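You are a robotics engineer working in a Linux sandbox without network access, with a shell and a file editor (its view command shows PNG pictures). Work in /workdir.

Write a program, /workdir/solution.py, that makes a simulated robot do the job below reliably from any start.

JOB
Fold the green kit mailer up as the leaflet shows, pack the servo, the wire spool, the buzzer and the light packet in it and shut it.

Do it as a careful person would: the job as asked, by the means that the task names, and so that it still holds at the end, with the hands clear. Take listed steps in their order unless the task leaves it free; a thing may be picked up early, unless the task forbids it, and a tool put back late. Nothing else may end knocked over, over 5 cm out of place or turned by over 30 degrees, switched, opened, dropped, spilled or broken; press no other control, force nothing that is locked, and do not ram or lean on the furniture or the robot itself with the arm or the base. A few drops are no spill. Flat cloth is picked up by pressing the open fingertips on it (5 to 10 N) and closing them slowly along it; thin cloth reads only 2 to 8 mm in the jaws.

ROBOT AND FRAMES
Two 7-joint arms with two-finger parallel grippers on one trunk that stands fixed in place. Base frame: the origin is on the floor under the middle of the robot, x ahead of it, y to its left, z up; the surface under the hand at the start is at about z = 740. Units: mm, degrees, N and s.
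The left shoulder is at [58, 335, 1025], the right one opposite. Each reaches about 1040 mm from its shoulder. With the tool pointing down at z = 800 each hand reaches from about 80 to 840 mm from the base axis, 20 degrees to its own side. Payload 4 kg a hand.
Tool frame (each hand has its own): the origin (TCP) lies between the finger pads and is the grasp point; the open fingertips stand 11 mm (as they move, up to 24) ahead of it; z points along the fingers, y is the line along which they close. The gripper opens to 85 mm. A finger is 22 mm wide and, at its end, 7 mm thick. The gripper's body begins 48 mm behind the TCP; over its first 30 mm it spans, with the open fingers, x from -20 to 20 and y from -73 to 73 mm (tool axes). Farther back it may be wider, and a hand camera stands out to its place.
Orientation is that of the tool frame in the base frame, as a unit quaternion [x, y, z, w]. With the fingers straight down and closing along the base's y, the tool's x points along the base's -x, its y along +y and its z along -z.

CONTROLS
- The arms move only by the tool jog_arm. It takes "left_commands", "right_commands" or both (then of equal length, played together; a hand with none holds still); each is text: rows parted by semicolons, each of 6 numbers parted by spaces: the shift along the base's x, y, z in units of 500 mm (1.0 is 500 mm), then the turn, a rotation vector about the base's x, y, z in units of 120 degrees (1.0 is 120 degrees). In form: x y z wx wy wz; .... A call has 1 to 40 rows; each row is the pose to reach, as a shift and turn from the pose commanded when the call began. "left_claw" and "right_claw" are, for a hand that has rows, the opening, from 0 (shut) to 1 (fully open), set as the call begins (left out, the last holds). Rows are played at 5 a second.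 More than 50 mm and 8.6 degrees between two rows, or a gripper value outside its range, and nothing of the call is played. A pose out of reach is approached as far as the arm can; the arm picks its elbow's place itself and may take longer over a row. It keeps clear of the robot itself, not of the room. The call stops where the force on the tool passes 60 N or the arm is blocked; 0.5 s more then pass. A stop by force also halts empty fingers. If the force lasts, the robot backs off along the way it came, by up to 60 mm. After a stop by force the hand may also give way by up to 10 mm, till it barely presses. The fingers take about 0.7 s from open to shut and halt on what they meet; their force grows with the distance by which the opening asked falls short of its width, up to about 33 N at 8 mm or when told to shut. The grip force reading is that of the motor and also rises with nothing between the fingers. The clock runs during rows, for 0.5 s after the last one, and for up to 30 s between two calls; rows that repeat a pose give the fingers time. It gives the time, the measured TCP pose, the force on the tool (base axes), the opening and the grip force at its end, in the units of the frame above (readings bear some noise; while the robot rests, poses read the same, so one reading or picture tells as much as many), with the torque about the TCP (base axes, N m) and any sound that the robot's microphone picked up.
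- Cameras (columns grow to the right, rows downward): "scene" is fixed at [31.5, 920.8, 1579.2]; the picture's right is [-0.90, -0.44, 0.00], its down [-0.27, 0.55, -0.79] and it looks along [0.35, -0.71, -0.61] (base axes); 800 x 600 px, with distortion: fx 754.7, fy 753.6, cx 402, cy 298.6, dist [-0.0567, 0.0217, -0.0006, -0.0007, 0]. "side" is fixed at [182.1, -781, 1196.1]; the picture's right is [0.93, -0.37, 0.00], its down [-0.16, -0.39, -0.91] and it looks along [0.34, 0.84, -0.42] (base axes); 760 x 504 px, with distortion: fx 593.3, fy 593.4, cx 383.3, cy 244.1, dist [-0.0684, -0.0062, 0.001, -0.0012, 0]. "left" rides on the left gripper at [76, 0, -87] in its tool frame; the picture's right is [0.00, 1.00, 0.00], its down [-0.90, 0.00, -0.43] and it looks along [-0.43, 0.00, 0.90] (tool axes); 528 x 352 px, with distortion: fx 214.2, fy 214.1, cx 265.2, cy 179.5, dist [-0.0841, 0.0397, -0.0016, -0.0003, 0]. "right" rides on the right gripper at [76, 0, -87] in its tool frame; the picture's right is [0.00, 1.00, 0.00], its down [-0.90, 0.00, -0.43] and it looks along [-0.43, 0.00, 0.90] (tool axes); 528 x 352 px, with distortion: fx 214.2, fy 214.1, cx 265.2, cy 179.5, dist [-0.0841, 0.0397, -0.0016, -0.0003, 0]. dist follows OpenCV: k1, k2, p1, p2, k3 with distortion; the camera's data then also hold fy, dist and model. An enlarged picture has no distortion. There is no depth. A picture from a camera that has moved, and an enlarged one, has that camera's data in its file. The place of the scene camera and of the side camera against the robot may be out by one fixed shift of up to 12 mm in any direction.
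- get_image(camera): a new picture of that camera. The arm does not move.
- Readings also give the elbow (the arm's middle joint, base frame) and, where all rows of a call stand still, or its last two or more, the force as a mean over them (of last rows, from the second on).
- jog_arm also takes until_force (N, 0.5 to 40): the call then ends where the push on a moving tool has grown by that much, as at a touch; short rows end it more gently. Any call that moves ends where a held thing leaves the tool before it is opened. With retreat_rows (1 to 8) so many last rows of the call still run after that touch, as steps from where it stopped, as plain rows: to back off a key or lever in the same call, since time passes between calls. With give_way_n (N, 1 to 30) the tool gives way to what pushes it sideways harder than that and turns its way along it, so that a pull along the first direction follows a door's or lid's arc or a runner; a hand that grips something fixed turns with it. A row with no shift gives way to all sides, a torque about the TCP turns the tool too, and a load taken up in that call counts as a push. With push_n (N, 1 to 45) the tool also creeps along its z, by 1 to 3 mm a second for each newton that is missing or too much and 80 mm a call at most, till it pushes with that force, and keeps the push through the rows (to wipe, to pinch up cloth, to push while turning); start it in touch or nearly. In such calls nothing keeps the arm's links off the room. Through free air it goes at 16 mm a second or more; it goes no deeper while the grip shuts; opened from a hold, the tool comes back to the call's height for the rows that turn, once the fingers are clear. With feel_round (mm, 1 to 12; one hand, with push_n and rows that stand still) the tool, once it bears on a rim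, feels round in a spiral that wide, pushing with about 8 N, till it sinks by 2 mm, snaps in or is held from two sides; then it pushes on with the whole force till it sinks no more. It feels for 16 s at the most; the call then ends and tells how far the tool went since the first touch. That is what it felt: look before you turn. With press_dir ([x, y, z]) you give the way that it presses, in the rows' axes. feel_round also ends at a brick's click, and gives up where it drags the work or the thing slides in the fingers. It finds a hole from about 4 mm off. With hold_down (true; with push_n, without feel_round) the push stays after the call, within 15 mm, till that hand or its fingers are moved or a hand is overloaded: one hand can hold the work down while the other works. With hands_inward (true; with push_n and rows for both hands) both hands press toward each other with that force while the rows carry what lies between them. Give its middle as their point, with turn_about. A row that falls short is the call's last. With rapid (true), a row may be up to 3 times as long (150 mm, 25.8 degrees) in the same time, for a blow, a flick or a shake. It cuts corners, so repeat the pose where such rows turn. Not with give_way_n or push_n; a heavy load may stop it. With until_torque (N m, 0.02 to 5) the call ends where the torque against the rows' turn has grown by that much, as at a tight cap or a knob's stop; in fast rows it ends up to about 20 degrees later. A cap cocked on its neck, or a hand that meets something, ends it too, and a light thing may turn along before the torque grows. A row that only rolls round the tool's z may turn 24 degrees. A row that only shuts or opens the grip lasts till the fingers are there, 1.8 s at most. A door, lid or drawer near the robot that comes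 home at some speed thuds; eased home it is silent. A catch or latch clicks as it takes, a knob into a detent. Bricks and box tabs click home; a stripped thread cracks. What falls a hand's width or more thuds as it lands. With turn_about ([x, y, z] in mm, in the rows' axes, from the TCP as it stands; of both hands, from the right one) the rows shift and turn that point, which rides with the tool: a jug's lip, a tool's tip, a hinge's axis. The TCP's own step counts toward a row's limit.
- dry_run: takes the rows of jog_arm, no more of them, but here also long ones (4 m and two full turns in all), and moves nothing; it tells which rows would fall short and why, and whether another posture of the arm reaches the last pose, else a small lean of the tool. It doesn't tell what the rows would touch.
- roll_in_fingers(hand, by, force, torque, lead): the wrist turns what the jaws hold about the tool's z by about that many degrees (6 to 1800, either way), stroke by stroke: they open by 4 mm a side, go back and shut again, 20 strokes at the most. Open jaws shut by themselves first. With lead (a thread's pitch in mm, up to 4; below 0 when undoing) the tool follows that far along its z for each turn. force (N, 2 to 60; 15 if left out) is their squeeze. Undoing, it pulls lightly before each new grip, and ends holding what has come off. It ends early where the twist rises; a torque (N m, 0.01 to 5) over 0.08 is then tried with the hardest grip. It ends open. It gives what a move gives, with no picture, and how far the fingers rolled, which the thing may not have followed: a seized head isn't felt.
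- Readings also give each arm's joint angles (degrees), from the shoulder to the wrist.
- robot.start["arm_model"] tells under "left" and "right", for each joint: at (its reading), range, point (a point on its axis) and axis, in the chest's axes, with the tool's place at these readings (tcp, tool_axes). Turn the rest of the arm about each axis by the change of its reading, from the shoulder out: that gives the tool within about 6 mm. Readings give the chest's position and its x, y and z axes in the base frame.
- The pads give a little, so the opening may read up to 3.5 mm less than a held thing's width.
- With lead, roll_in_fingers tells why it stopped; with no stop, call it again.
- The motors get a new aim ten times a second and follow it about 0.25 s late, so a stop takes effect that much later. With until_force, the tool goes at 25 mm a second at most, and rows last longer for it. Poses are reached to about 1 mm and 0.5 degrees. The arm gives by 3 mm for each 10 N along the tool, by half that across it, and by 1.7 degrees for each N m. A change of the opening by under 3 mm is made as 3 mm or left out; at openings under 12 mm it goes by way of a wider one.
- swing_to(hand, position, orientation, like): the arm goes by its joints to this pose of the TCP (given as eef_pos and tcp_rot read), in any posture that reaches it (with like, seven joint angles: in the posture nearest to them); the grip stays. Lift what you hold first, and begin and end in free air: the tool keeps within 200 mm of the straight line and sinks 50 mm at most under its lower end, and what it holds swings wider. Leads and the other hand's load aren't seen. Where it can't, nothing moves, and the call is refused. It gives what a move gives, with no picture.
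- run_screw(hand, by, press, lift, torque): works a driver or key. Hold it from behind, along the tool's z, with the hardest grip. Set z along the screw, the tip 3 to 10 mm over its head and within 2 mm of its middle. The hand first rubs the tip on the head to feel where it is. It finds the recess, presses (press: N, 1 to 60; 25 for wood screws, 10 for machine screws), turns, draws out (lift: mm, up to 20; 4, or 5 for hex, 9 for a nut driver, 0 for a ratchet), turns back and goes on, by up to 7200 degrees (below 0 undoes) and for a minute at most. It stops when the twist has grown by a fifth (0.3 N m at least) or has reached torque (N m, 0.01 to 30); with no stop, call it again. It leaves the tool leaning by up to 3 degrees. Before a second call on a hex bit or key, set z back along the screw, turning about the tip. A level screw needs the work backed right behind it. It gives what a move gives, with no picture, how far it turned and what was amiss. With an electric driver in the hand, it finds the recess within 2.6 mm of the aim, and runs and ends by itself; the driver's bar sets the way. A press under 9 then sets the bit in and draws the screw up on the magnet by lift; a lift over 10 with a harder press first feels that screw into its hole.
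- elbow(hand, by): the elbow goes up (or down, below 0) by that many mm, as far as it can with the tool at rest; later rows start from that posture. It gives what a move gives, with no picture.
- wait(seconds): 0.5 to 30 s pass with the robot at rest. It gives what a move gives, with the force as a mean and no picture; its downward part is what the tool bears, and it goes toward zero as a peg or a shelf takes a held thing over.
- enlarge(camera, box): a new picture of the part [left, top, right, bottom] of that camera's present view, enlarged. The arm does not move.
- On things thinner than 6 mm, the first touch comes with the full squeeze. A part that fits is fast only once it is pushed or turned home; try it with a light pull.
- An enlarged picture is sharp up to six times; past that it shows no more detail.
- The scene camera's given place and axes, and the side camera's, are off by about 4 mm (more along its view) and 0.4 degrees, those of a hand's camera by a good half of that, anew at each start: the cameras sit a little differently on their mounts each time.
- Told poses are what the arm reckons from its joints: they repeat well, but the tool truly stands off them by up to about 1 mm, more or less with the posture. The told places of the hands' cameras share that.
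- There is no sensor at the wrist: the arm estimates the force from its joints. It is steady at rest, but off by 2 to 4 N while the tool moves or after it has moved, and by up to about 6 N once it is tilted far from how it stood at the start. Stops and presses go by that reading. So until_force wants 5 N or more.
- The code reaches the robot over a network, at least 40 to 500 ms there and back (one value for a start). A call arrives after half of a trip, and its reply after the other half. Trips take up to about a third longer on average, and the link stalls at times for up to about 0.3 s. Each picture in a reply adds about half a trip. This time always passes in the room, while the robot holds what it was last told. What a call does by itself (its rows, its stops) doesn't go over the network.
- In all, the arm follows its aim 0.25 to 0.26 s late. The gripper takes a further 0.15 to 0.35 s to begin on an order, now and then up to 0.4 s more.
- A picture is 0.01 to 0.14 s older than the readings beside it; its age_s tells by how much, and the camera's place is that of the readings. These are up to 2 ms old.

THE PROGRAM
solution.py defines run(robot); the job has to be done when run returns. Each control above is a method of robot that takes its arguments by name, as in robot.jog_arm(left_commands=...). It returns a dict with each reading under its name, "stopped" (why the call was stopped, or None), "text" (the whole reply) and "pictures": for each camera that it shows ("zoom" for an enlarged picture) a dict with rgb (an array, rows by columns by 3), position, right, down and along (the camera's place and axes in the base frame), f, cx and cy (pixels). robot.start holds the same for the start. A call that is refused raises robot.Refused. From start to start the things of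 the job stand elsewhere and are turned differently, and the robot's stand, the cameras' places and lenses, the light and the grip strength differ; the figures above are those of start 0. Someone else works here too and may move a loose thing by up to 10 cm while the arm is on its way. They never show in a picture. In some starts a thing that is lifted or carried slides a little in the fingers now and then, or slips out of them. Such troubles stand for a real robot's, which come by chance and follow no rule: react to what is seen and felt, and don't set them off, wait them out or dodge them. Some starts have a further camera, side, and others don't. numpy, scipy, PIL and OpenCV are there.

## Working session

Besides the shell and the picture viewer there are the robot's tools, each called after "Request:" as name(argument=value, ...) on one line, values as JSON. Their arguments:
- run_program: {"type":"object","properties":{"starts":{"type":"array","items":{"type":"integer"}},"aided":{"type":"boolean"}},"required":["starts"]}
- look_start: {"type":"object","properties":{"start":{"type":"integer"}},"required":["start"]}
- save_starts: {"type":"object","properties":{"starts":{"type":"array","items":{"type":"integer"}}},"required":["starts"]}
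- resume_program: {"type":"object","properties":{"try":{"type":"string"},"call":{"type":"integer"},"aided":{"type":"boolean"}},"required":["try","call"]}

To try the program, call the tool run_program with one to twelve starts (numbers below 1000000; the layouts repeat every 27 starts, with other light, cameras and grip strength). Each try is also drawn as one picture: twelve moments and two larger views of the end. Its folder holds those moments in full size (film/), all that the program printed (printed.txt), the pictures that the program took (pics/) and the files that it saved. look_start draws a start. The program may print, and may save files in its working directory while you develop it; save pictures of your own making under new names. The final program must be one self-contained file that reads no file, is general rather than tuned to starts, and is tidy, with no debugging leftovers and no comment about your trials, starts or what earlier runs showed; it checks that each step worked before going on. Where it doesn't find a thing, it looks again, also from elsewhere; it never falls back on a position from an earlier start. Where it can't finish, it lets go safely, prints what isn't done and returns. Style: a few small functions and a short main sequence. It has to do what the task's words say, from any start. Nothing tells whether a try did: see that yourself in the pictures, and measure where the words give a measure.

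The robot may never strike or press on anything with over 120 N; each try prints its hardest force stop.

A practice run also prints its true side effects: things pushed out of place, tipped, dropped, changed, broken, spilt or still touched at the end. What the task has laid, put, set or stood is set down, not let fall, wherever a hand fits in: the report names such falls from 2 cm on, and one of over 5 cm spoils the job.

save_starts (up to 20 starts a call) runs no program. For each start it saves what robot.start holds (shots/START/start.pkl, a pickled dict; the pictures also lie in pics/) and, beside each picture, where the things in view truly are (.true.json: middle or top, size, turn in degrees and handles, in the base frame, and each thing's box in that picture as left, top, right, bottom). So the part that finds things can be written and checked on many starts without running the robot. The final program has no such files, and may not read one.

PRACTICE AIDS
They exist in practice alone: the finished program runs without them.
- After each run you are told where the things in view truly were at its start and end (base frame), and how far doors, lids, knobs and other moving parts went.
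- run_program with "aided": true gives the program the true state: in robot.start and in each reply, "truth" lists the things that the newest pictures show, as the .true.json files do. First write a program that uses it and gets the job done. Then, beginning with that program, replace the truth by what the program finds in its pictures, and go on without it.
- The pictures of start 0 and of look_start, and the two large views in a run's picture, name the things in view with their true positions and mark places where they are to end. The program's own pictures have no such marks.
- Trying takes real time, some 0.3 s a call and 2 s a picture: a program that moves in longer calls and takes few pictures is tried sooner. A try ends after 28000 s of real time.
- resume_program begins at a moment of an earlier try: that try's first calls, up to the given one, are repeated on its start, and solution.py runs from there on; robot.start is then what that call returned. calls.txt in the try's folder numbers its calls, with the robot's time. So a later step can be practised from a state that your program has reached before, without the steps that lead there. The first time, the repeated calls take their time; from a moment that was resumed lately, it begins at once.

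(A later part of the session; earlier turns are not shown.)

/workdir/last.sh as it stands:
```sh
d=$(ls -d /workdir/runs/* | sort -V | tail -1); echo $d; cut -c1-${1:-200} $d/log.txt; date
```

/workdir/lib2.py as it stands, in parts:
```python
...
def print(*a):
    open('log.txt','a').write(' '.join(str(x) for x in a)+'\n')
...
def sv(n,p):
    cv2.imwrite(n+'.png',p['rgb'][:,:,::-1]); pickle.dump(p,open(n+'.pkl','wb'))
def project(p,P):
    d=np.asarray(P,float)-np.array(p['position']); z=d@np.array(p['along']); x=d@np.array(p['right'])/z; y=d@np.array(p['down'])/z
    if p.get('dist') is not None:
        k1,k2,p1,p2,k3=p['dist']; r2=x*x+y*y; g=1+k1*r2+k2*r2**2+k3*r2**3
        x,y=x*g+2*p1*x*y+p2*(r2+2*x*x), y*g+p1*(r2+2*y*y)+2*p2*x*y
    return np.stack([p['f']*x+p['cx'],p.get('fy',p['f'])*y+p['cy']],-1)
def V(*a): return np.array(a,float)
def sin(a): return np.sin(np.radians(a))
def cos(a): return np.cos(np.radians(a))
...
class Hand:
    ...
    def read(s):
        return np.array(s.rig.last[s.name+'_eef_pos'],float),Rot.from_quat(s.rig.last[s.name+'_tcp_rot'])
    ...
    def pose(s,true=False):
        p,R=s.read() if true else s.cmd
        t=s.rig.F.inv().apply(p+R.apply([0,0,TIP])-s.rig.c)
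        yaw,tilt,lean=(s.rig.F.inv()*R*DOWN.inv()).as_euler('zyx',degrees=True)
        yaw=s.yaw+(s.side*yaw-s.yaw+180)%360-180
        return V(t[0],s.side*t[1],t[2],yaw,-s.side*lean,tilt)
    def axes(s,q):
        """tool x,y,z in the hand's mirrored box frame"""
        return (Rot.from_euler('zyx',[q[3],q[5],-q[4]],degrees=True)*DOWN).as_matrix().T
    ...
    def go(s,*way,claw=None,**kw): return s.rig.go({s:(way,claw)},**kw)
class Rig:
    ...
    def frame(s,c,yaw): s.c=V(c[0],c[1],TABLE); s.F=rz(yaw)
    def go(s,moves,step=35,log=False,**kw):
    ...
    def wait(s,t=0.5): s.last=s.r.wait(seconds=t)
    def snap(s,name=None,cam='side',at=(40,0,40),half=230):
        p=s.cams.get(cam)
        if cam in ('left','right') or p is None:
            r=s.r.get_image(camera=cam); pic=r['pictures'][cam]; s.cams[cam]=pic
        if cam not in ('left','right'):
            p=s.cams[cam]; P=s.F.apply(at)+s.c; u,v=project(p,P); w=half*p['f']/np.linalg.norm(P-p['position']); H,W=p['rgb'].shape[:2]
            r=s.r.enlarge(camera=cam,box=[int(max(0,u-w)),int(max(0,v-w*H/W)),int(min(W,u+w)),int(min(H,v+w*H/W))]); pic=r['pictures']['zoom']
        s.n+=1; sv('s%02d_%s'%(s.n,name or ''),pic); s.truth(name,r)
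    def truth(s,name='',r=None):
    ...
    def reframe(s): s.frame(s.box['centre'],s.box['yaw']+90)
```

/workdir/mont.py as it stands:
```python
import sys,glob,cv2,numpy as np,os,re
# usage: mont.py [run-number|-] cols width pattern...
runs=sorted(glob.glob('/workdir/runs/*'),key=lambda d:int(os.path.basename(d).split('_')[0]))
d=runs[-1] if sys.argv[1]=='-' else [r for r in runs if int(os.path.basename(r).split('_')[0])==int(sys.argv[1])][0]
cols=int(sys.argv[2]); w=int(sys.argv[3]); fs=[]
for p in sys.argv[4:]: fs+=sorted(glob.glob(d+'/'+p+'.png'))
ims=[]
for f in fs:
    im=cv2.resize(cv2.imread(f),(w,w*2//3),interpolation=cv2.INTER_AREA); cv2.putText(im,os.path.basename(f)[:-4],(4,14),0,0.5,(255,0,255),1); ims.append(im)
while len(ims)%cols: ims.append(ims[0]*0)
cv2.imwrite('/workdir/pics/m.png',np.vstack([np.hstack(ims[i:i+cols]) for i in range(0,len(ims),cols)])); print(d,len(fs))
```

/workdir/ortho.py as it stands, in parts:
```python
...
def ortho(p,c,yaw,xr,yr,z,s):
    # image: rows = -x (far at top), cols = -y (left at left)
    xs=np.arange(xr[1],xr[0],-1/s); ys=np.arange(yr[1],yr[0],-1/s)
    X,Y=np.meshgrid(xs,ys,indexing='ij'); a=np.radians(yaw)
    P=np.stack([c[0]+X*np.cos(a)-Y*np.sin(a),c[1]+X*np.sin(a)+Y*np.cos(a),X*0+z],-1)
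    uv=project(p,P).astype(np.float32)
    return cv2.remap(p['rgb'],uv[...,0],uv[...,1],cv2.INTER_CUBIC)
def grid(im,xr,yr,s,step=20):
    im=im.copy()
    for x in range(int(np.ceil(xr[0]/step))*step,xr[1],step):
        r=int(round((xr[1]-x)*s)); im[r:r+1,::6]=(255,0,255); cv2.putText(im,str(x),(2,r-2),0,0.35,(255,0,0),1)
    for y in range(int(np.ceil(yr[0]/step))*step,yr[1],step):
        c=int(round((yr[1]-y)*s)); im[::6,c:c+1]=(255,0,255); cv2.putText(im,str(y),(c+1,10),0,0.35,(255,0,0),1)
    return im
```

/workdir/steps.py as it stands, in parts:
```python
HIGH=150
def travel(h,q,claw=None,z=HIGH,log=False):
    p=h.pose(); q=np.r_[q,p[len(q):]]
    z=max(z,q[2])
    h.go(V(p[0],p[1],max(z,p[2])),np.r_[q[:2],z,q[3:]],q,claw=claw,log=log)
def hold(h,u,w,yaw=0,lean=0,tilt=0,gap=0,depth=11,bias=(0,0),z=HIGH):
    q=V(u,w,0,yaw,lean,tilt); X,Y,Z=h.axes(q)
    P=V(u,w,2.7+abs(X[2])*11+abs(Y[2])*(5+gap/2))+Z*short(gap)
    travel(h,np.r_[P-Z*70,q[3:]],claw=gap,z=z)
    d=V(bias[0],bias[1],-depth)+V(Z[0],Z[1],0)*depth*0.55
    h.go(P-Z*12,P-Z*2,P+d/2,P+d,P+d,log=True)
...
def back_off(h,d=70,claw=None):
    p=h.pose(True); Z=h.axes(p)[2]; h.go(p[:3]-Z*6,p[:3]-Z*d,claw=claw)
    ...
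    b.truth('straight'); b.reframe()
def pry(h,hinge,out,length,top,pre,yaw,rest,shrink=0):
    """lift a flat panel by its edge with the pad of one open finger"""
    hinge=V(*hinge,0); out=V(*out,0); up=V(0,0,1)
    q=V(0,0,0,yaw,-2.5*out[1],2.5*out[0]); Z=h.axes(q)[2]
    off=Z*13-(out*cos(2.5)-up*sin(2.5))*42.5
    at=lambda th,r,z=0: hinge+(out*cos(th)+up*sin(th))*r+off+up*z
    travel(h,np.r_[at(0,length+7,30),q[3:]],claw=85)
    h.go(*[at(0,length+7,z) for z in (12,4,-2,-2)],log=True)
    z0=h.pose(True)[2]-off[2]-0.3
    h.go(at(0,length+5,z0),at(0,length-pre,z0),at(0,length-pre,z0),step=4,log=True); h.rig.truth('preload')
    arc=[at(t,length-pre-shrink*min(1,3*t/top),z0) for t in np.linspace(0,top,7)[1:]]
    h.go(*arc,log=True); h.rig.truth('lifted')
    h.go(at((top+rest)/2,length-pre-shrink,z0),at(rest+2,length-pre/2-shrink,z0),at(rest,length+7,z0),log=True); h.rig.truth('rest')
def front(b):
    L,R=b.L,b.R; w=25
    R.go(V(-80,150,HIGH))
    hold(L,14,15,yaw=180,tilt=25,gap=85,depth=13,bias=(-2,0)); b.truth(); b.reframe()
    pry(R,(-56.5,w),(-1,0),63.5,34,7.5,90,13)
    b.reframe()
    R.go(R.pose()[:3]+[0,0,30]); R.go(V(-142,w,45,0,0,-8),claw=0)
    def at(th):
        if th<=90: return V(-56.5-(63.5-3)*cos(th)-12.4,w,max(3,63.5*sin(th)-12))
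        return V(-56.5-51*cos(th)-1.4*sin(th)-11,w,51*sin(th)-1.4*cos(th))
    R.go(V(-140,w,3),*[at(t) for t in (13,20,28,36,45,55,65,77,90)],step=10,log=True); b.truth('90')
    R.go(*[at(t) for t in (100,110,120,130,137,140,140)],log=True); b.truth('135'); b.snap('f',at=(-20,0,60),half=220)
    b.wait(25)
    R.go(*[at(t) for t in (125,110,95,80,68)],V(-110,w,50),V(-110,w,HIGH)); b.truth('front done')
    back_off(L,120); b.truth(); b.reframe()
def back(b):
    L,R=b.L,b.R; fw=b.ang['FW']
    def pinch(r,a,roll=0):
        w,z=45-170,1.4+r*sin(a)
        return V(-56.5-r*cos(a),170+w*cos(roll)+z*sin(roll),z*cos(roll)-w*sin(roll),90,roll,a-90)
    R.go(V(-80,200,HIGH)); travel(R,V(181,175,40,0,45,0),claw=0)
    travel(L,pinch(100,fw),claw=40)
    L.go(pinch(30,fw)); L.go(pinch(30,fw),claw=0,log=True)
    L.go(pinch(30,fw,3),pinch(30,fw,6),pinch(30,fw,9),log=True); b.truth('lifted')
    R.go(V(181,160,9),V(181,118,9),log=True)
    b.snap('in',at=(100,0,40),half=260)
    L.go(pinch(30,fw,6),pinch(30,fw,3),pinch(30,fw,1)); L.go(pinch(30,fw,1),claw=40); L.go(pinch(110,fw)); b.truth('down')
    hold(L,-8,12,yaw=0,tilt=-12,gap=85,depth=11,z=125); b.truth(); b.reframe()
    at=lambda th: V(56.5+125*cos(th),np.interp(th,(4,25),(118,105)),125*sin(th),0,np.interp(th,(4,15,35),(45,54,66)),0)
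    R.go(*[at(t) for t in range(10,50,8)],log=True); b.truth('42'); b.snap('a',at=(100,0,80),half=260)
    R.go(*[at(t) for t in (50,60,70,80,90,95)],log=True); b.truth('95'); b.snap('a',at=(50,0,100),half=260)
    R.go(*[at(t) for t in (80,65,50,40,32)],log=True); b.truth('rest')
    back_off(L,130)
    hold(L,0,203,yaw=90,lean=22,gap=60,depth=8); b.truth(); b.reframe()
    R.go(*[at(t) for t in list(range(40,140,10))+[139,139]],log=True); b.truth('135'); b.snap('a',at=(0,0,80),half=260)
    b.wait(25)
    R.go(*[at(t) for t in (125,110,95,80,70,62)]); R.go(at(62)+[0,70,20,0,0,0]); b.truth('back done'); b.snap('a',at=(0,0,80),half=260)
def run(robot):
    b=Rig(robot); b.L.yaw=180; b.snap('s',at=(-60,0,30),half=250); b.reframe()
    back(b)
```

```bash
cd /workdir; ./last.sh 150; python3 mont.py - 3 420 's0[2-9]*'
```

```text
/workdir/runs/021_start24
   T s box [321.0, 2.0, 742.0] yaw 1.0 tilt 0; FW 81.7
86 l -60.8 44.6 30.7 90 -0 -8 F[-1  2  0] g3 j[ 56  30  -8 128  32  22  -4]
87 l -61.1 51.4 49.5 90 9 -8 F[-1  0  0] g3 j[ 51  24  -7 137  34   9  -2]
   T lifted box [321.0, 5.0, 767.0] yaw 1.0 tilt 9; FW 80.5; LOW 2.3; LWT 3.0; LIW 2.8
89 r 181.2 118.1 9.5 -0 45 -0 F[-1 -1 -3] g0 j[-39  77 -65 105  38  30 153]
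   T in box [321.0, 6.0, 767.0] yaw 1.0 tilt 9; RLW 1.8; FW 80.6; LOW 2.4; LWT 2.9
   T down box [319.0, 21.0, 742.0] yaw 6.0 tilt 0; FW 81.7
99 l -4.9 11.6 -8.8 -0 0 -12 F[-5  4 28] g86 j[ 46  40 -18 121  60  26  63]
   T  box [319.0, 21.0, 741.0] yaw 6.0 tilt 0; FW 81.7
101 r 149.4 104.8 84.0 0 66 -0 F[-1 -5 -2] g0 j[-46  96 -82 103  38  40 159]
   T 42 box [319.0, 21.0, 741.0] yaw 6.0 tilt 0; FW 81.7
   T a box [319.0, 21.0, 741.0] yaw 6.0 tilt 0; FW 81.7
104 r 45.5 104.8 124.6 0 66 -0 F[ 1 -4 -2] g0 j[-54  89 -81 124  40  29 151]
   T 95 box [319.0, 21.0, 741.0] yaw 6.0 tilt 0; FW 81.7
   T a box [319.0, 21.0, 741.0] yaw 6.0 tilt 0; FW 81.7
106 r 163.0 104.5 67.2 0 64 -0 F[-1 -3 -3] g0 j[-44  97 -82 100  40  42 160]
   T rest box [319.0, 21.0, 741.0] yaw 6.0 tilt 0; FW 81.7
   SHORT left [ 1.7 13.1 37.4 -0.2 -0.   0.3]
119 l 1.7 212.2 30.8 90 22 0 F[-1  0  0] g60 j[-54  70 -86 145  83  50  -5] left hand out of reach, approached as far as the arm can: row 2 (row 2: jo
   T  box [319.0, 21.0, 742.0] yaw 6.0 tilt 0; LIW 1.1; LWT 1.1
122 r -37.7 104.9 82.5 0 66 -0 F[-1 -2  0] g0 j[-58  89 -68 137  50  16 151]
   T 135 box [319.0, 21.0, 742.0] yaw 6.0 tilt 0; LIW 1.1; LWT 1.1; FW 81.7
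   T a box [319.0, 21.0, 742.0] yaw 6.0 tilt 0; LIW 1.1; LWT 1.1; FW 81.7
   T back done box [319.0, 21.0, 742.0] yaw 6.0 tilt 0; LIW 1.1; LWT 1.1
   T a box [319.0, 21.0, 742.0] yaw 6.0 tilt 0; LIW 1.1; LWT 1.1
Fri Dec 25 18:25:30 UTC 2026
/workdir/runs/021_start24 5
```

View /workdir/pics/m.png

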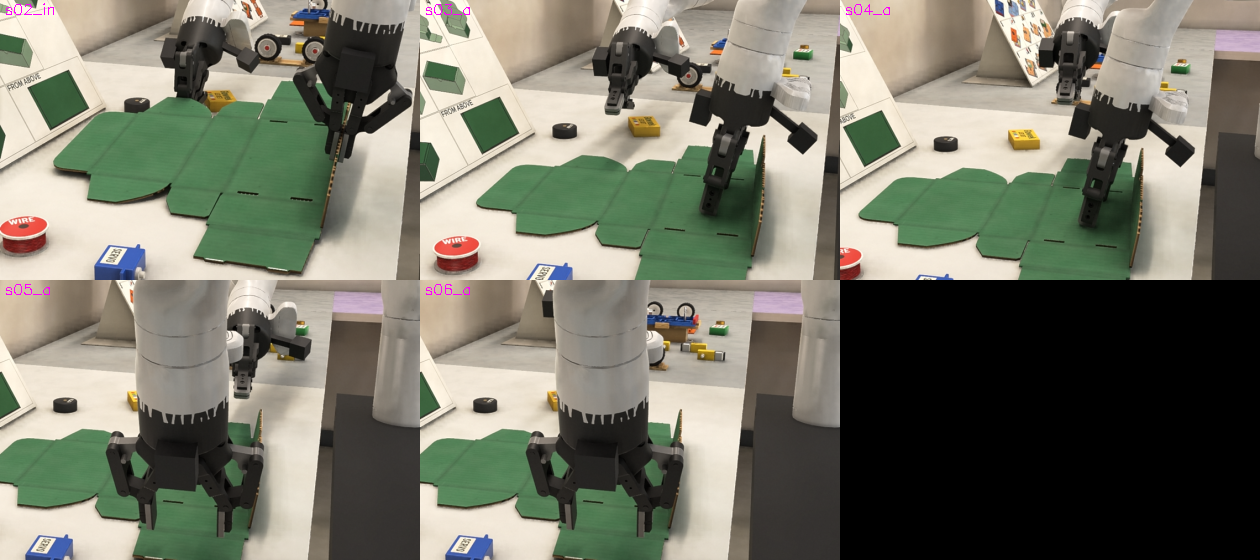

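```bash
cd /workdir; python3 - <<'E'
import pickle,numpy as np,cv2
from ortho import *
for n in ['top','topz','top2','q0','q1','q2','q3']:
    p=pickle.load(open(f'runs/004_start0/{n}.pkl','rb')); print(n,p['rgb'].shape,np.round(p['position']),np.round(p['along'],2),round(p['f']))
ims=[]
xr=(-130,295); yr=(-240,240); s=2.4
acc=np.zeros((1020,1152,3)); cnt=np.zeros((1020,1152,1))
for n in ['q0','q1','q2','q3']:
    p=pickle.load(open(f'runs/004_start0/{n}.pkl','rb'))
    im=ortho(p,(407,42),-1,xr,yr,742.7,s).astype(float)[:1020,:1152]
    m=(im.sum(2,keepdims=True)>0)&(cnt==0)
    acc+=im*m; cnt+=m
cv2.imwrite('pics/o.png',grid(acc.astype(np.uint8),xr,yr,s)[:,:,::-1])
E
```

```text
top (352, 528, 3) [ 495.    9. 1108.] [ 0.08  0.01 -1.  ] 214
topz (354, 528, 3) [ 495.    9. 1108.] [ 0.08  0.01 -1.  ] 259
top2 (352, 528, 3) [ 448.   40. 1010.] [ 0.01 -0.   -1.  ] 214
q0 (354, 528, 3) [ 448.   40. 1010.] [ 0.01 -0.   -1.  ] 541
q1 (354, 528, 3) [ 448.   40. 1010.] [ 0.01 -0.   -1.  ] 540
q2 (354, 528, 3) [ 448.   40. 1010.] [ 0.01 -0.   -1.  ] 540
q3 (354, 528, 3) [ 448.   40. 1010.] [ 0.01 -0.   -1.  ] 539
```

View /workdir/pics/o.png

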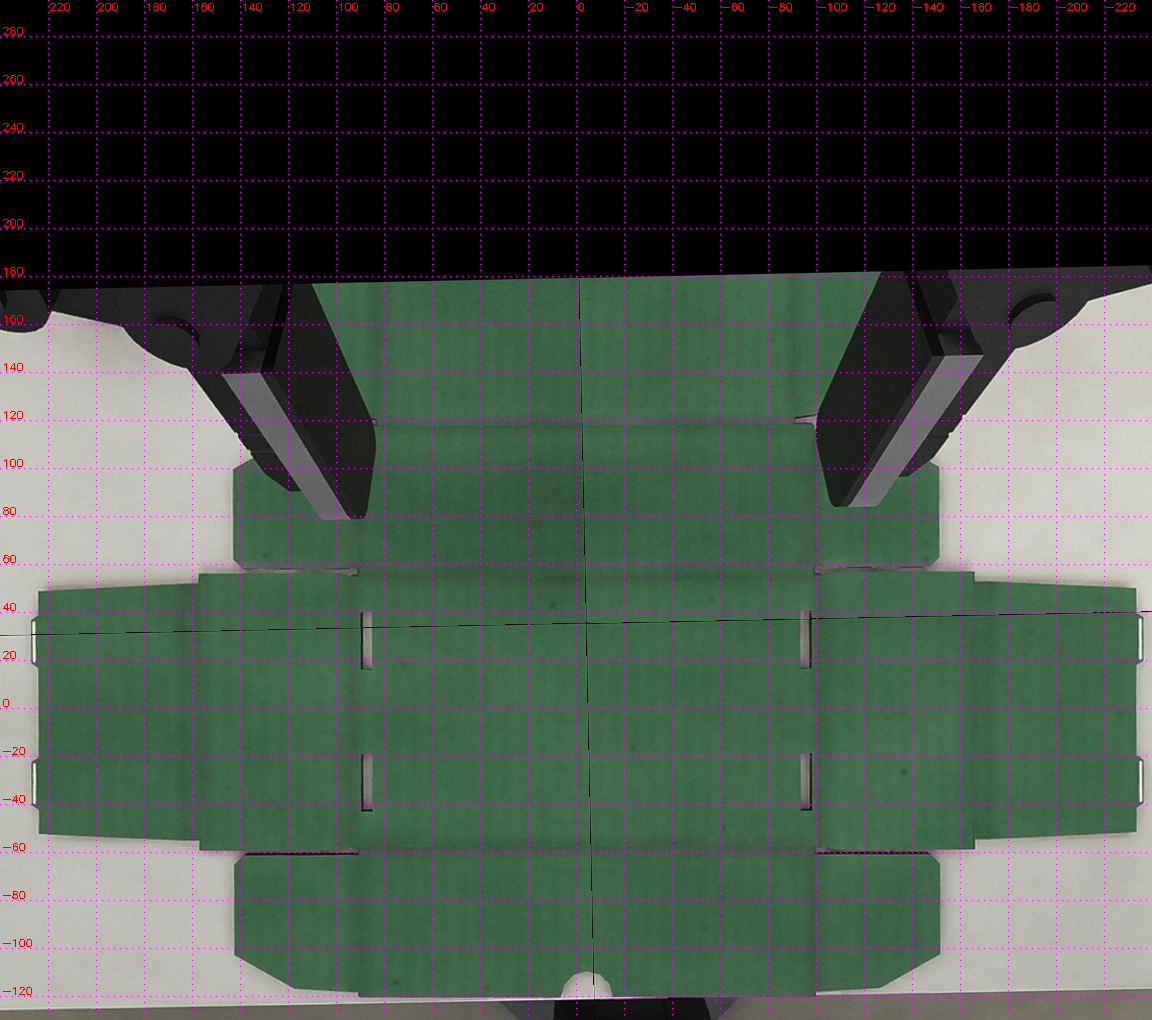

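```bash
cd /workdir; cp steps.py steps_a.py; python3 - <<'E'
s=open('steps.py').read()
s=s[:s.index('def run(robot)')]+'''def run(robot):
    b=Rig(robot); b.truth(); b.frame((320,3),0)
    L,R=b.L,b.R
    b.go({L:([V(0,330,250)],0),R:([V(0,150,260),V(200,0,260)],0)},log=True)
    p=robot.get_image(camera='right')['pictures']['right']; sv('t0',p)
    for i,(u,v) in enumerate([(200,70),(200,-70)]):
        x,y=project(p,V(320+u,3+v,742)); sv('z%d'%i,robot.enlarge(camera='right',box=[int(x-84),int(y-56),int(x+84),int(y+56)])['pictures']['zoom'])
    b.go({R:([V(120,0,330,0,0,0)],0)},log=True)
    p=robot.get_image(camera='right')['pictures']['right']; sv('t1',p)
    b.snap('s')
    import time
    for a in (dict(right_commands='0 0 0 0 0 0'),): print(robot.dry_run(**a))
'''
open('steps.py','w').write(s)
E
cat lib2.py steps.py > solution.py
```

```text
(no output)
```

Request:
resume_program(try="016_start24", call=5, aided=true)

```text
start 24: the program ran to its end; ended at 17 s after 9 calls; force stops 0; side effects: none; picture: runs/022_start24/film.png
truly, at the start (base frame, mm): green kit mailer middle [317.0, 10.0, 741.0], turned -89.0 degrees; servo middle [415.0, 286.0, 749.0], turned 97.0 degrees; green kit mailer inside top [321.0, 11.0, 743.0], turned -89.0 degrees; wire spool middle [531.0, 265.0, 750.0], turned -140.0 degrees; buzzer middle [606.0, -196.0, 748.0], turned 93.0 degrees; light packet middle [487.0, -267.0, 749.0], turned 116.0 degrees; green kit mailer right lid wing middle [493.0, -97.0, 741.0], turned to 0.0 degrees (shut 90.0, open 0.0); green kit mailer left lid wing middle [490.0, 123.0, 741.0], turned to 0.0 degrees (shut 90.0, open 0.0); green kit mailer right back ear middle [405.0, -108.0, 741.0], turned to 0.0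 degrees (shut 90.0, open 0.0); green kit mailer left back ear middle [402.0, 132.0, 741.0], turned to 0.0 degrees (shut 90.0, open 0.0); green kit mailer right inner wall middle [319.0, -189.0, 741.0], turned to 0.0 degrees (shut 90.0, open 0.0); green kit mailer right wall top middle [319.0, -154.0, 741.0], turned to 0.0 degrees (shut 90.0, open 0.0); green kit mailer left inner wall middle [314.0, 210.0, 741.0], turned to 0.0 degrees (shut 90.0, open 0.0); green kit mailer right outer wall middle [318.0, -120.0, 741.0], turned to -0.0 degrees (shut 90.0, open 0.0); green kit mailer left wall top middle [314.0, 175.0, 741.0], turned to 0.0 degrees (shut 90.0, open 0.0); green kit mailer lid middle [491.0, 13.0, 741.0], turned to -0.0 degrees (shut 90.0, open 0.0)
truly, at the end (base frame, mm): green kit mailer middle [320.0, 3.0, 742.0], turned -90.0 degrees; servo middle [415.0, 286.0, 749.0], turned 97.0 degrees; green kit mailer inside top [324.0, 3.0, 743.0], turned -90.0 degrees; wire spool middle [531.0, 265.0, 750.0], turned -140.0 degrees; buzzer middle [606.0, -196.0, 748.0], turned 93.0 degrees; light packet middle [487.0, -267.0, 749.0], turned 116.0 degrees; green kit mailer left inner wall middle [320.0, 202.0, 742.0], turned to -0.0 degrees (shut 90.0, open 0.0); green kit mailer left wall top middle [320.0, 168.0, 742.0], turned to 0.7 degrees (shut 90.0, open 0.0); green kit mailer left outer wall middle [320.0, 133.0, 742.0], turned to -0.0 degrees (shut 90.0, open 0.0); green kit mailer back wall middle [409.0, 3.0, 742.0], turned to 0.0 degrees (shut 90.0, open 0.0); green kit mailer left back ear middle [407.0, 123.0, 742.0], turned to 0.0 degrees (shut 90.0, open 0.0); green kit mailer left front ear middle [234.0, 123.0, 742.0], turned to 0.0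 degrees (shut 90.0, open 0.0); green kit mailer lid middle [495.0, 3.0, 742.0], turned to -0.0 degrees (shut 90.0, open 0.0); green kit mailer left lid wing middle [495.0, 114.0, 742.0], turned to 0.0 degrees (shut 90.0, open 0.0); green kit mailer right lid wing middle [495.0, -107.0, 742.0], turned to 0.0 degrees (shut 90.0, open 0.0); green kit mailer right back ear middle [407.0, -117.0, 742.0], turned to 0.0 degrees (shut 90.0, open 0.0)
truly, parts that move: green kit mailer right lid wing turns from 90 (shut) to 0 (open) degrees: 0 at the start, 0 to 0 on the way, 0 at the end; green kit mailer left lid wing turns from 90 (shut) to 0 (open) degrees: 0 at the start, 0 to 0 on the way, 0 at the end; green kit mailer right back ear turns from 90 (shut) to 0 (open) degrees: 0 at the start, 0 to 0 on the way, 0 at the end; green kit mailer left back ear turns from 90 (shut) to 0 (open) degrees: 0 at the start, 0 to 0 on the way, 0 at the end; green kit mailer right inner wall turns from 90 (shut) to 0 (open) degrees: 0 at the start, 0 to 0 on the way, -0 at the end; green kit mailer right wall top turns from 90 (shut) to 0 (open) degrees: 0 at the start, 0 to 0.7 on the way, 0.7 at the end; green kit mailer left inner wall turns from 90 (shut) to 0 (open) degrees: 0 at the start, 0 to 0 on the way, -0 at the end; green kit mailer right outer wall turns from 90 (shut) to 0 (open) degrees: -0 at the start, -0.1 to -0 on the way, 0 at the end
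```

```bash
cd /workdir; ./last.sh 400; d=$(ls -d runs/* | tail -1); python3 - <<E
import pickle,numpy as np,cv2
from ortho import *
xr=(100,295); yr=(-160,160); s=3.4
acc=None
for n in ['z0','z1']:
    p=pickle.load(open(f'$d/{n}.pkl','rb'))
    im=ortho(p,(320,3),0,xr,yr,742.7,s).astype(float)
    if acc is None: acc=im
    else: acc[:,acc.shape[1]//2:]=im[:,acc.shape[1]//2:]
g=grid(acc.astype(np.uint8),xr,yr,s,10)[:,:,::-1]
t=np.hstack([cv2.imread('$d/t0.png'),cv2.imread('$d/t1.png')])
t=cv2.resize(t,(g.shape[1],t.shape[0]*g.shape[1]//t.shape[1]))
cv2.imwrite('pics/o.png',np.vstack([g,t]))
E
```

```text
/workdir/runs/022_start24
   T  box [320.0, 3.0, 742.0] yaw 0.0 tilt 0
13 l 0.1 329.9 250.4 0 -0 -0 F[-1 -1 -1] g0 j[ 41  -7  38 118   5  68 175] r 199.6 -0.9 259.9 -0 -0 0 F[-1  0 -2] g0 j[ 16  45 -48  56  32  91 125]
15 r 119.9 -0.9 329.8 -0 0 0 F[-1  0 -2] g0 j[ 16  35 -52  61  26  95 120]
   T s box [320.0, 3.0, 742.0] yaw 0.0 tilt 0
{'stopped': None, 'text': 'every row is in reach', 'every row is in reach': '', 'truth': [{'name': 'green kit mailer', 'centre': [320.0, 3.0, 742.0], 'size': [196.0, 113.0, 3.0], 'yaw': -90.0, 'tilt': 0, 'foot_top_z': [740.0, 743.0]}, {'name': 'servo', 'centre': [415.0, 286.0, 749.0], 'size': [54.0, 43.0, 19.0], 'yaw': 97.0, 'tilt': 0, 'foot_top_z': [740.0, 759.0]}, {'name': 'green kit mailer insi
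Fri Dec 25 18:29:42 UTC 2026
```

View /workdir/pics/o.png

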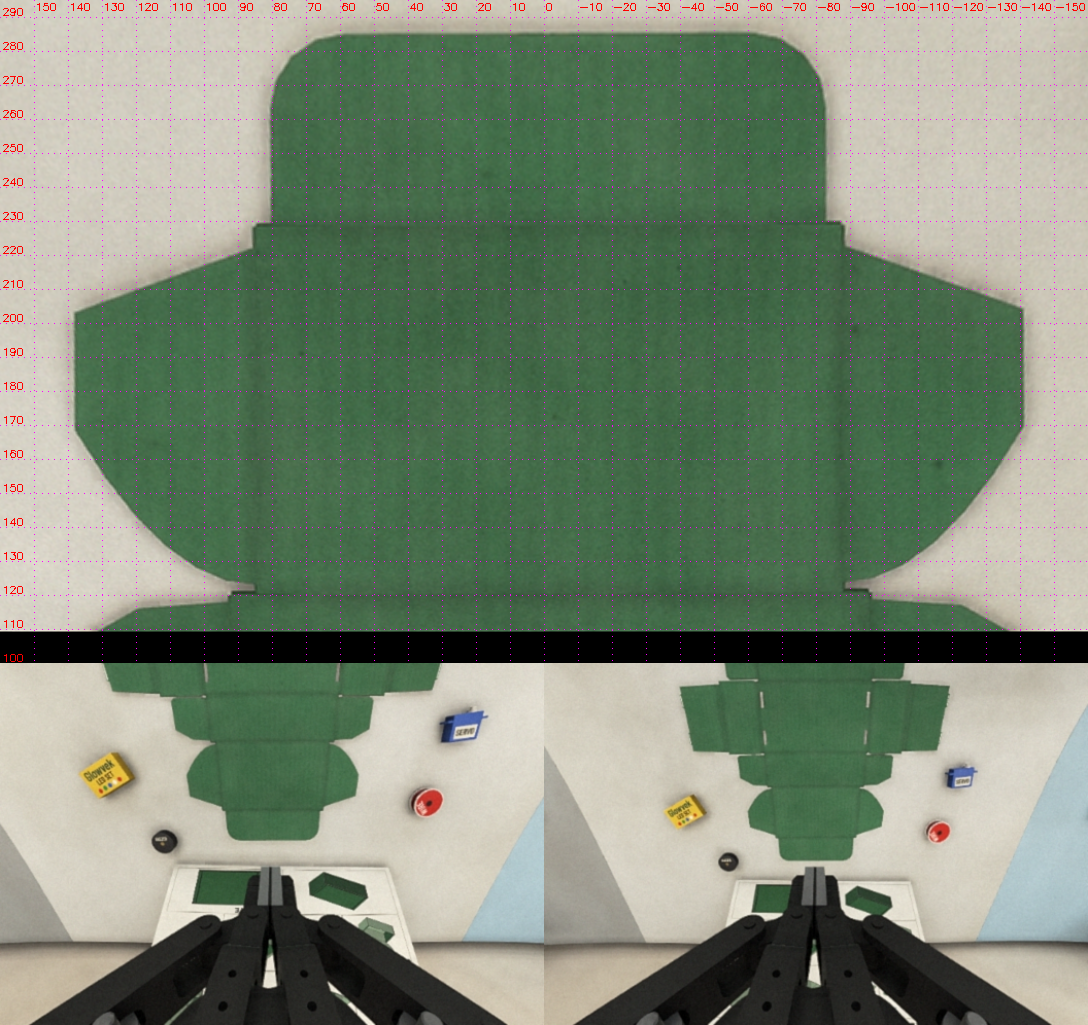

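```bash
cd /workdir; python3 - <<'E'
s=open('steps_a.py').read()
a=s.index('def pry('); e=s.index('def front(b)')
s=s[:a]+'''def pry(h,edge,radial,r,yaw,top,rest,pre):
    """lift a flat panel by its edge with the pad of one open finger"""
    edge=V(*edge,0); radial=V(*radial,0); up=V(0,0,1)
    out=V(-sin(yaw),cos(yaw),0); out*=np.sign(out@radial)
    q=V(0,0,0,yaw,2.5*out[1],2.5*out[0]); Z=h.axes(q)[2]
    off=Z*13-(out*cos(2.5)-up*sin(2.5))*42.5
    at=lambda th,d,z=0: edge+radial*r*(cos(th)-1)+up*(r*sin(th)+z)+out*d+off
    travel(h,np.r_[at(0,7,30),q[3:]],claw=85)
    h.go(*[at(0,7,z) for z in (12,4,-2,-2)],log=True)
    z0=h.pose(True)[2]-off[2]-0.3
    h.go(at(0,5,z0),at(0,-pre,z0),at(0,-pre,z0),step=4,log=True); h.rig.truth('preload')
    h.go(*[at(t,-pre,z0) for t in np.linspace(0,top,9)[1:]],log=True); h.rig.truth('lifted')
    h.go(*[at(t,-pre,z0) for t in np.linspace(top,rest,5)[1:]],at(rest,0,z0),at(rest,7,z0),log=True); h.rig.truth('rest')
    h.go(at(rest,9,40))
'''+s[e:]
s=s.replace("pry(R,(-56.5,w),(-1,0),63.5,34,7.5,90,13)","pry(R,(-120,w),(-1,0),63.5,90,30,12,7)").replace("R.go(R.pose()[:3]+[0,0,30]); ","")
s=s[:s.index('def back(b)')]+'''def back(b):
    L,R=b.L,b.R
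    R.go(V(-60,200,HIGH),V(150,200,HIGH))
    hold(L,-8,-5,yaw=0,tilt=-12,gap=85,depth=11,z=125); b.truth(); b.reframe()
    pry(R,(212.5,114),(1,0),151,111,40,12,4)
    b.snap('b',at=(120,0,60),half=260)
    at=lambda th: V(56.5+125*cos(th),np.interp(th,(4,25),(118,105)),125*sin(th),0,np.interp(th,(4,15,35),(45,50,60)),0)
    travel(R,V(181,165,9,0,45,0),claw=0,z=100)
    R.go(V(181,118,9),log=True); b.truth('in')
    R.go(*[at(t) for t in range(10,50,8)],log=True); b.truth('42'); b.snap('a',at=(100,0,80),half=260)
    R.go(*[at(t) for t in (50,60,70,80,90,95)],log=True); b.truth('95'); b.snap('a',at=(50,0,100),half=260)
    R.go(*[at(t) for t in (80,65,50,40,32)],log=True); b.truth('rest')
    back_off(L,130)
    hold(L,0,203,yaw=270,lean=8,gap=60,depth=8); b.truth(); b.reframe()
    R.go(*[at(t) for t in list(range(40,140,10))+[139,139]],log=True); b.truth('135'); b.snap('a',at=(0,0,80),half=260)
    b.wait(25)
    R.go(*[at(t) for t in (125,110,95,80,70,62)]); R.go(at(62)+[0,70,20,0,0,0]); b.truth('back done'); b.snap('a',at=(0,0,80),half=260)
def run(robot):
    b=Rig(robot); b.L.yaw=180; b.snap('s',at=(60,0,30),half=300); b.reframe()
    back(b)
'''
open('steps.py','w').write(s)
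E
cat lib2.py steps.py > solution.py
```

```text
(no output)
```

Request:
resume_program(try="019_start24", call=23, aided=true)

```text
start 24: the program ran to its end; ended at 161 s after 29 calls; force stops 0; side effects: kit mailer left inner is still touched; picture: runs/023_start24/film.png
truly, at the start (base frame, mm): green kit mailer middle [317.0, 10.0, 741.0], turned -89.0 degrees; servo middle [415.0, 286.0, 749.0], turned 97.0 degrees; green kit mailer inside top [321.0, 11.0, 743.0], turned -89.0 degrees; wire spool middle [531.0, 265.0, 750.0], turned -140.0 degrees; buzzer middle [606.0, -196.0, 748.0], turned 93.0 degrees; light packet middle [487.0, -267.0, 749.0], turned 116.0 degrees; green kit mailer right lid wing middle [493.0, -97.0, 741.0], turned to 0.0 degrees (shut 90.0, open 0.0); green kit mailer left lid wing middle [490.0, 123.0, 741.0], turned to 0.0 degrees (shut 90.0, open 0.0); green kit mailer right back ear middle [405.0, -108.0, 741.0], turned to 0.0 degrees (shut 90.0, open 0.0); green kit mailer left back ear middle [402.0, 132.0, 741.0], turned to 0.0 degrees (shut 90.0, open 0.0); green kit mailer right inner wall middle [319.0, -189.0, 741.0], turned to 0.0 degrees (shut 90.0, open 0.0); green kit mailer right wall top middle [319.0, -154.0, 741.0], turned to 0.0 degrees (shut 90.0, open 0.0); green kit mailer left inner wall middle [314.0, 210.0, 741.0], turned to 0.0 degrees (shut 90.0, open 0.0); green kit mailer right outer wall middle [318.0, -120.0, 741.0], turned to -0.0 degrees (shut 90.0, open 0.0); green kit mailer left wall top middle [314.0, 175.0, 741.0], turned to 0.0 degrees (shut 90.0, open 0.0); green kit mailer lid middle [491.0, 13.0, 741.0], turned to -0.0 degrees (shut 90.0, open 0.0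)
truly, at the end (base frame, mm): green kit mailer middle [321.0, 2.0, 742.0], turned -89.0 degrees; servo middle [415.0, 286.0, 749.0], turned 97.0 degrees; green kit mailer inside top [325.0, 2.0, 743.0], turned -89.0 degrees; wire spool middle [531.0, 265.0, 750.0], turned -140.0 degrees; buzzer middle [606.0, -196.0, 748.0], turned 93.0 degrees; light packet middle [487.0, -267.0, 749.0], turned 116.0 degrees; green kit mailer left inner wall middle [319.0, 201.0, 741.0], turned to 0.1 degrees (shut 90.0, open 0.0); green kit mailer left wall top middle [320.0, 167.0, 741.0], turned to -0.1 degrees (shut 90.0, open 0.0); green kit mailer left outer wall middle [320.0, 132.0, 741.0], turned to -0.0 degrees (shut 90.0, open 0.0); green kit mailer left front ear middle [259.0, 121.0, 771.0], turned to -0.9 degrees (shut 90.0, open 0.0); green kit mailer left back ear middle [407.0, 123.0, 742.0], turned to 0.0 degrees (shut 90.0, open 0.0); green kit mailer right back ear middle [409.0, -117.0, 742.0], turned to 0.0 degrees (shut 90.0, open 0.0); green kit mailer right lid wing middle [497.0, -107.0, 742.0], turned to 0.3 degrees (shut 90.0, open 0.0); green kit mailer right inner wall middle [323.0, -197.0, 742.0], turned to -0.0 degrees (shut 90.0, open 0.0); green kit mailer right wall top middle [323.0, -163.0, 742.0], turned to 0.6 degrees (shut 90.0, open 0.0); green kit mailer right outer wall middle [322.0, -128.0, 742.0], turned to -0.0 degrees (shut 90.0, open 0.0)
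truly, parts that move: green kit mailer right lid wing turns from 90 (shut) to 0 (open) degrees: 0 at the start, 0 to 0.3 on the way, 0.3 at the end; green kit mailer left lid wing turns from 90 (shut) to 0 (open) degrees: 0 at the start, 0 to 0 on the way, 0 at the end; green kit mailer right back ear turns from 90 (shut) to 0 (open) degrees: 0 at the start, 0 to 0 on the way, 0 at the end; green kit mailer left back ear turns from 90 (shut) to 0 (open) degrees: 0 at the start, 0 to 0 on the way, 0 at the end; green kit mailer right inner wall turns from 90 (shut) to 0 (open) degrees: 0 at the start, 0 to 0 on the way, -0 at the end; green kit mailer right wall top turns from 90 (shut) to 0 (open) degrees: 0 at the start, 0 to 0.7 on the way, 0.6 at the end; green kit mailer left inner wall turns from 90 (shut) to 0 (open) degrees: 0 at the start, 0 to 0.1 on the way, 0.1 at the end; green kit mailer right outer wall turns from 90 (shut) to 0 (open) degrees: -0 at the start, -0 to -0 on the way, -0 at the end
```

```bash
cd /workdir; ./last.sh 150; python3 mont.py - 3 420 's0[2-9]*'
```

```text
/workdir/runs/023_start24
   T s box [321.0, 2.0, 742.0] yaw 1.0 tilt 0; FW 81.7
85 l -5.4 -5.6 -8.6 -0 -0 -12 F[-5  6 27] g86 j[ 46  42 -20 118  58  28  65]
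   T  box [321.0, 2.0, 741.0] yaw 1.0 tilt 0; FW 81.6
93 r 179.2 100.8 -11.8 111 1 2 F[-1 -2  2] g85 j[ 16  50 -18  93  18  42  28]
   SHORT right [ 4.1  0.9  0.5  0.4 -0.  -0.4]
95 r 172.7 98.1 -11.6 111 1 2 F[6 1 1] g85 j[ 16  49 -18  94  18  41  27]
   T preload box [321.0, 2.0, 741.0] yaw 1.0 tilt 0; FW 81.6
97 r 133.6 96.4 85.4 111 1 2 F[-1 -2 -1] g85 j[ 15  37 -22  97  14  50  27]
   T lifted box [321.0, 2.0, 741.0] yaw 1.0 tilt 0; FW 81.6
99 r 175.4 100.2 18.9 111 1 2 F[-1 -1 -2] g85 j[ 15  47 -19  92  17  46  29]
   T rest box [321.0, 2.0, 741.0] yaw 1.0 tilt 0; FW 81.6
   T b box [321.0, 2.0, 741.0] yaw 1.0 tilt 0; FW 81.6
107 r 181.3 117.0 8.9 0 45 0 F[-4 -2 -3] g0 j[-39  78 -66 104  41  31 151]
   T in box [321.0, 2.0, 741.0] yaw 1.0 tilt 0; FW 81.6
109 r 149.3 104.7 83.9 0 60 -0 F[-2 -4 -3] g0 j[-50  86 -77 110  36  32 156]
   T 42 box [321.0, 2.0, 741.0] yaw 1.0 tilt 0; FW 81.6
   T a box [321.0, 2.0, 741.0] yaw 1.0 tilt 0; FW 81.6
112 r 45.8 104.7 124.7 0 60 -0 F[-2 -5 -2] g0 j[-56  77 -77 130  37  21 149]
   T 95 box [321.0, 2.0, 741.0] yaw 1.0 tilt 0; FW 81.6
   T a box [321.0, 2.0, 741.0] yaw 1.0 tilt 0; FW 81.6
114 r 162.2 104.0 66.9 0 59 -0 F[-2 -4  0] g0 j[-48  87 -76 107  37  33 157]
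   T rest box [321.0, 2.0, 741.0] yaw 1.0 tilt 0; FW 81.6
128 l 0.1 202.2 -1.6 270 8 -0 F[-1  3 27] g60 j[ 12  33  -7 140 -34   6 -75]
   T  box [321.0, 2.0, 742.0] yaw 1.0 tilt 0
131 r -37.8 105.1 82.4 0 60 -0 F[-2 -3 -2] g0 j[-56  76 -60 144  47   2 150]
   T 135 box [321.0, 2.0, 742.0] yaw 1.0 tilt 0; FW 81.6
   T a box [321.0, 2.0, 742.0] yaw 1.0 tilt 0; FW 81.6
   T back done box [321.0, 2.0, 742.0] yaw 1.0 tilt 0
   T a box [321.0, 2.0, 742.0] yaw 1.0 tilt 0
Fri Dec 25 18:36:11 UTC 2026
/workdir/runs/023_start24 5
```

View /workdir/pics/m.png

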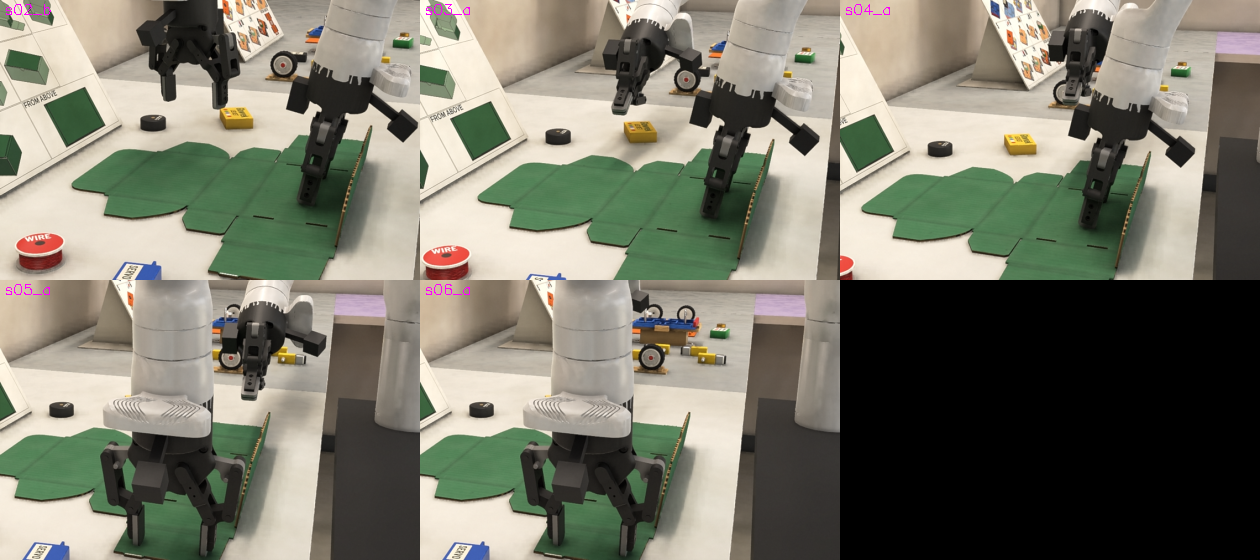

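```bash
cd /workdir; cat runs/023*/calls.txt | tail -30 | tr '\n' ';'; cp steps.py steps_a.py; python3 - <<'E'
s=open('steps.py').read()
s=s[:s.index('def run(robot)')]+'''def run(robot):
    b=Rig(robot); b.R.yaw=111; b.frame((321,2),1); b.snap('s',at=(205,-114,5),half=60)
    R=b.R; p=V(179.2,100.8,-12.1); out=V(cos(21),sin(21),0)
    R.go(p-out*2,p-out*11,p-out*11,step=4,log=True); b.snap('p',at=(205,-114,5),half=60)
    for z in (2,4,7,12):
        R.go(p-out*11+[0,0,z],log=True); b.snap('p',at=(205,-114,5),half=60)
'''
open('steps.py','w').write(s)
E
cat lib2.py steps.py > solution.py
```

```text
23 71.7 s jog_arm;24 71.9 s get_image;25 72.3 s enlarge;26 76.3 s jog_arm;27 83.3 s jog_arm;28 85.2 s jog_arm;29 91.4 s jog_arm;30 92.9 s jog_arm;31 94.7 s jog_arm;32 97.0 s jog_arm;33 99.0 s jog_arm;34 100.1 s jog_arm;35 100.4 s enlarge;36 106.3 s jog_arm;37 107.4 s jog_arm;38 109.2 s jog_arm;39 109.4 s enlarge;40 111.5 s jog_arm;41 111.8 s enlarge;42 113.7 s jog_arm;43 115.4 s jog_arm;44 124.2 s jog_arm;45 125.1 s jog_arm;46 127.5 s jog_arm;47 130.7 s jog_arm;48 130.9 s enlarge;49 156.8 s wait;50 158.8 s jog_arm;51 160.9 s jog_arm;52 161.1 s enlarge;
```

Request:
resume_program(try="023_start24", call=30, aided=true)

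```text
start 24: the program ran to its end; ended at 101 s after 12 calls; force stops 0; side effects: kit mailer is still touched; kit mailer right dust is still touched; picture: runs/024_start24/film.png
truly, at the start (base frame, mm): green kit mailer middle [317.0, 10.0, 741.0], turned -89.0 degrees; servo middle [415.0, 286.0, 749.0], turned 97.0 degrees; green kit mailer inside top [321.0, 11.0, 743.0], turned -89.0 degrees; wire spool middle [531.0, 265.0, 750.0], turned -140.0 degrees; buzzer middle [606.0, -196.0, 748.0], turned 93.0 degrees; light packet middle [487.0, -267.0, 749.0], turned 116.0 degrees; green kit mailer right lid wing middle [493.0, -97.0, 741.0], turned to 0.0 degrees (shut 90.0, open 0.0); green kit mailer left lid wing middle [490.0, 123.0, 741.0], turned to 0.0 degrees (shut 90.0, open 0.0); green kit mailer right back ear middle [405.0, -108.0, 741.0], turned to 0.0 degrees (shut 90.0, open 0.0); green kit mailer left back ear middle [402.0, 132.0, 741.0], turned to 0.0 degrees (shut 90.0, open 0.0); green kit mailer right inner wall middle [319.0, -189.0, 741.0], turned to 0.0 degrees (shut 90.0, open 0.0); green kit mailer right wall top middle [319.0, -154.0, 741.0], turned to 0.0 degrees (shut 90.0, open 0.0); green kit mailer left inner wall middle [314.0, 210.0, 741.0], turned to 0.0 degrees (shut 90.0, open 0.0); green kit mailer right outer wall middle [318.0, -120.0, 741.0], turned to -0.0 degrees (shut 90.0, open 0.0); green kit mailer left wall top middle [314.0, 175.0, 741.0], turned to 0.0 degrees (shut 90.0, open 0.0); green kit mailer lid middle [491.0, 13.0, 741.0], turned to -0.0 degrees (shut 90.0, open 0.0)
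truly, at the end (base frame, mm): green kit mailer middle [321.0, 2.0, 741.0], turned -89.0 degrees; servo middle [415.0, 286.0, 749.0], turned 97.0 degrees; green kit mailer inside top [325.0, 2.0, 743.0], turned -89.0 degrees; wire spool middle [531.0, 265.0, 750.0], turned -140.0 degrees; buzzer middle [606.0, -196.0, 748.0], turned 93.0 degrees; light packet middle [487.0, -267.0, 749.0], turned 116.0 degrees; green kit mailer right lid wing middle [497.0, -107.0, 749.0], turned to 1.6 degrees (shut 90.0, open 0.0); green kit mailer front wall middle [260.0, 2.0, 772.0], turned to 81.6 degrees (shut 90.0, open 0.0); green kit mailer right back ear middle [409.0, -117.0, 743.0], turned to 0.0 degrees (shut 90.0, open 0.0); green kit mailer lid middle [495.0, 4.0, 748.0], turned to 2.0 degrees (shut 90.0, open 0.0); green kit mailer back wall middle [409.0, 3.0, 743.0], turned to 2.3 degrees (shut 90.0, open 0.0); green kit mailer right outer wall middle [322.0, -128.0, 741.0], turned to 0.0 degrees (shut 90.0, open 0.0); green kit mailer right front ear middle [261.0, -118.0, 771.0], turned to -0.9 degrees (shut 90.0, open 0.0); green kit mailer tuck flap middle [578.0, 4.0, 754.0], turned to 0.0 degrees (shut 90.0, open 0.0); green kit mailer left outer wall middle [320.0, 132.0, 742.0], turned to 0.0 degrees (shut 90.0, open 0.0); green kit mailer left front ear middle [259.0, 122.0, 771.0], turned to -0.9 degrees (shut 90.0, open 0.0)
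truly, parts that move: green kit mailer right lid wing turns from 90 (shut) to 0 (open) degrees: 0 at the start, 0 to 1.6 on the way, 1.6 at the end; green kit mailer left lid wing turns from 90 (shut) to 0 (open) degrees: 0 at the start, 0 to 0 on the way, 0 at the end; green kit mailer right back ear turns from 90 (shut) to 0 (open) degrees: 0 at the start, 0 to 0 on the way, 0 at the end; green kit mailer left back ear turns from 90 (shut) to 0 (open) degrees: 0 at the start, 0 to 0 on the way, 0 at the end; green kit mailer right inner wall turns from 90 (shut) to 0 (open) degrees: 0 at the start, 0 to 0 on the way, 0 at the end; green kit mailer right wall top turns from 90 (shut) to 0 (open) degrees: 0 at the start, 0 to 0.7 on the way, 0.7 at the end; green kit mailer left inner wall turns from 90 (shut) to 0 (open) degrees: 0 at the start, 0 to 0 on the way, 0 at the end; green kit mailer right outer wall turns from 90 (shut) to 0 (open) degrees: -0 at the start, -0 to -0 on the way, 0 at the end
```

```bash
cd /workdir; ./last.sh 150; python3 mont.py - 3 420 's0[1-9]*'
```

```text
/workdir/runs/024_start24
   T s box [321.0, 2.0, 741.0] yaw 1.0 tilt 0; FW 81.6
   SHORT right [ 4.1  1.1  0.3 -0.  -0.1 -0.3]
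95 r 173.1 97.9 -11.8 111 1 2 F[4 0 2] g85 j[ 16  49 -18  94  18  41  27]
   T p box [321.0, 2.0, 741.0] yaw 1.0 tilt 0; FW 81.6
   SHORT right [ 4.   1.  -1.2 -0.1  0.1 -0.1]
97 r 172.9 97.9 -11.3 111 1 2 F[ 5  0 -1] g85 j[ 16  49 -18  94  18  41  27]
   T p box [321.0, 2.0, 741.0] yaw 1.0 tilt 0; FW 81.6
   SHORT right [ 3.6  1.  -0.8 -0.1  0.1 -0.1]
98 r 172.5 97.9 -8.9 111 1 2 F[ 6  0 -1] g85 j[ 16  49 -18  94  18  41  27]
   T p box [321.0, 2.0, 741.0] yaw 1.0 tilt 0; FW 81.6
   SHORT right [ 3.6  1.1 -1.6 -0.1  0.1 -0.1]
99 r 172.5 98.0 -6.7 111 1 2 F[ 5  0 -3] g85 j[ 16  49 -18  94  18  42  27]
   T p box [321.0, 2.0, 741.0] yaw 1.0 tilt 0; FW 81.6; BW 1.2
   SHORT right [ 3.2  1.1 -1.3 -0.1  0.1 -0.1]
101 r 172.1 98.0 -1.4 111 1 2 F[ 5  1 -2] g85 j[ 16  48 -18  94  18  42  27]
   T p box [321.0, 2.0, 741.0] yaw 1.0 tilt 0; RLW 1.6; FW 81.6; L 2.0; BW 2.3
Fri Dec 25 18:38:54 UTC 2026
/workdir/runs/024_start24 6
```

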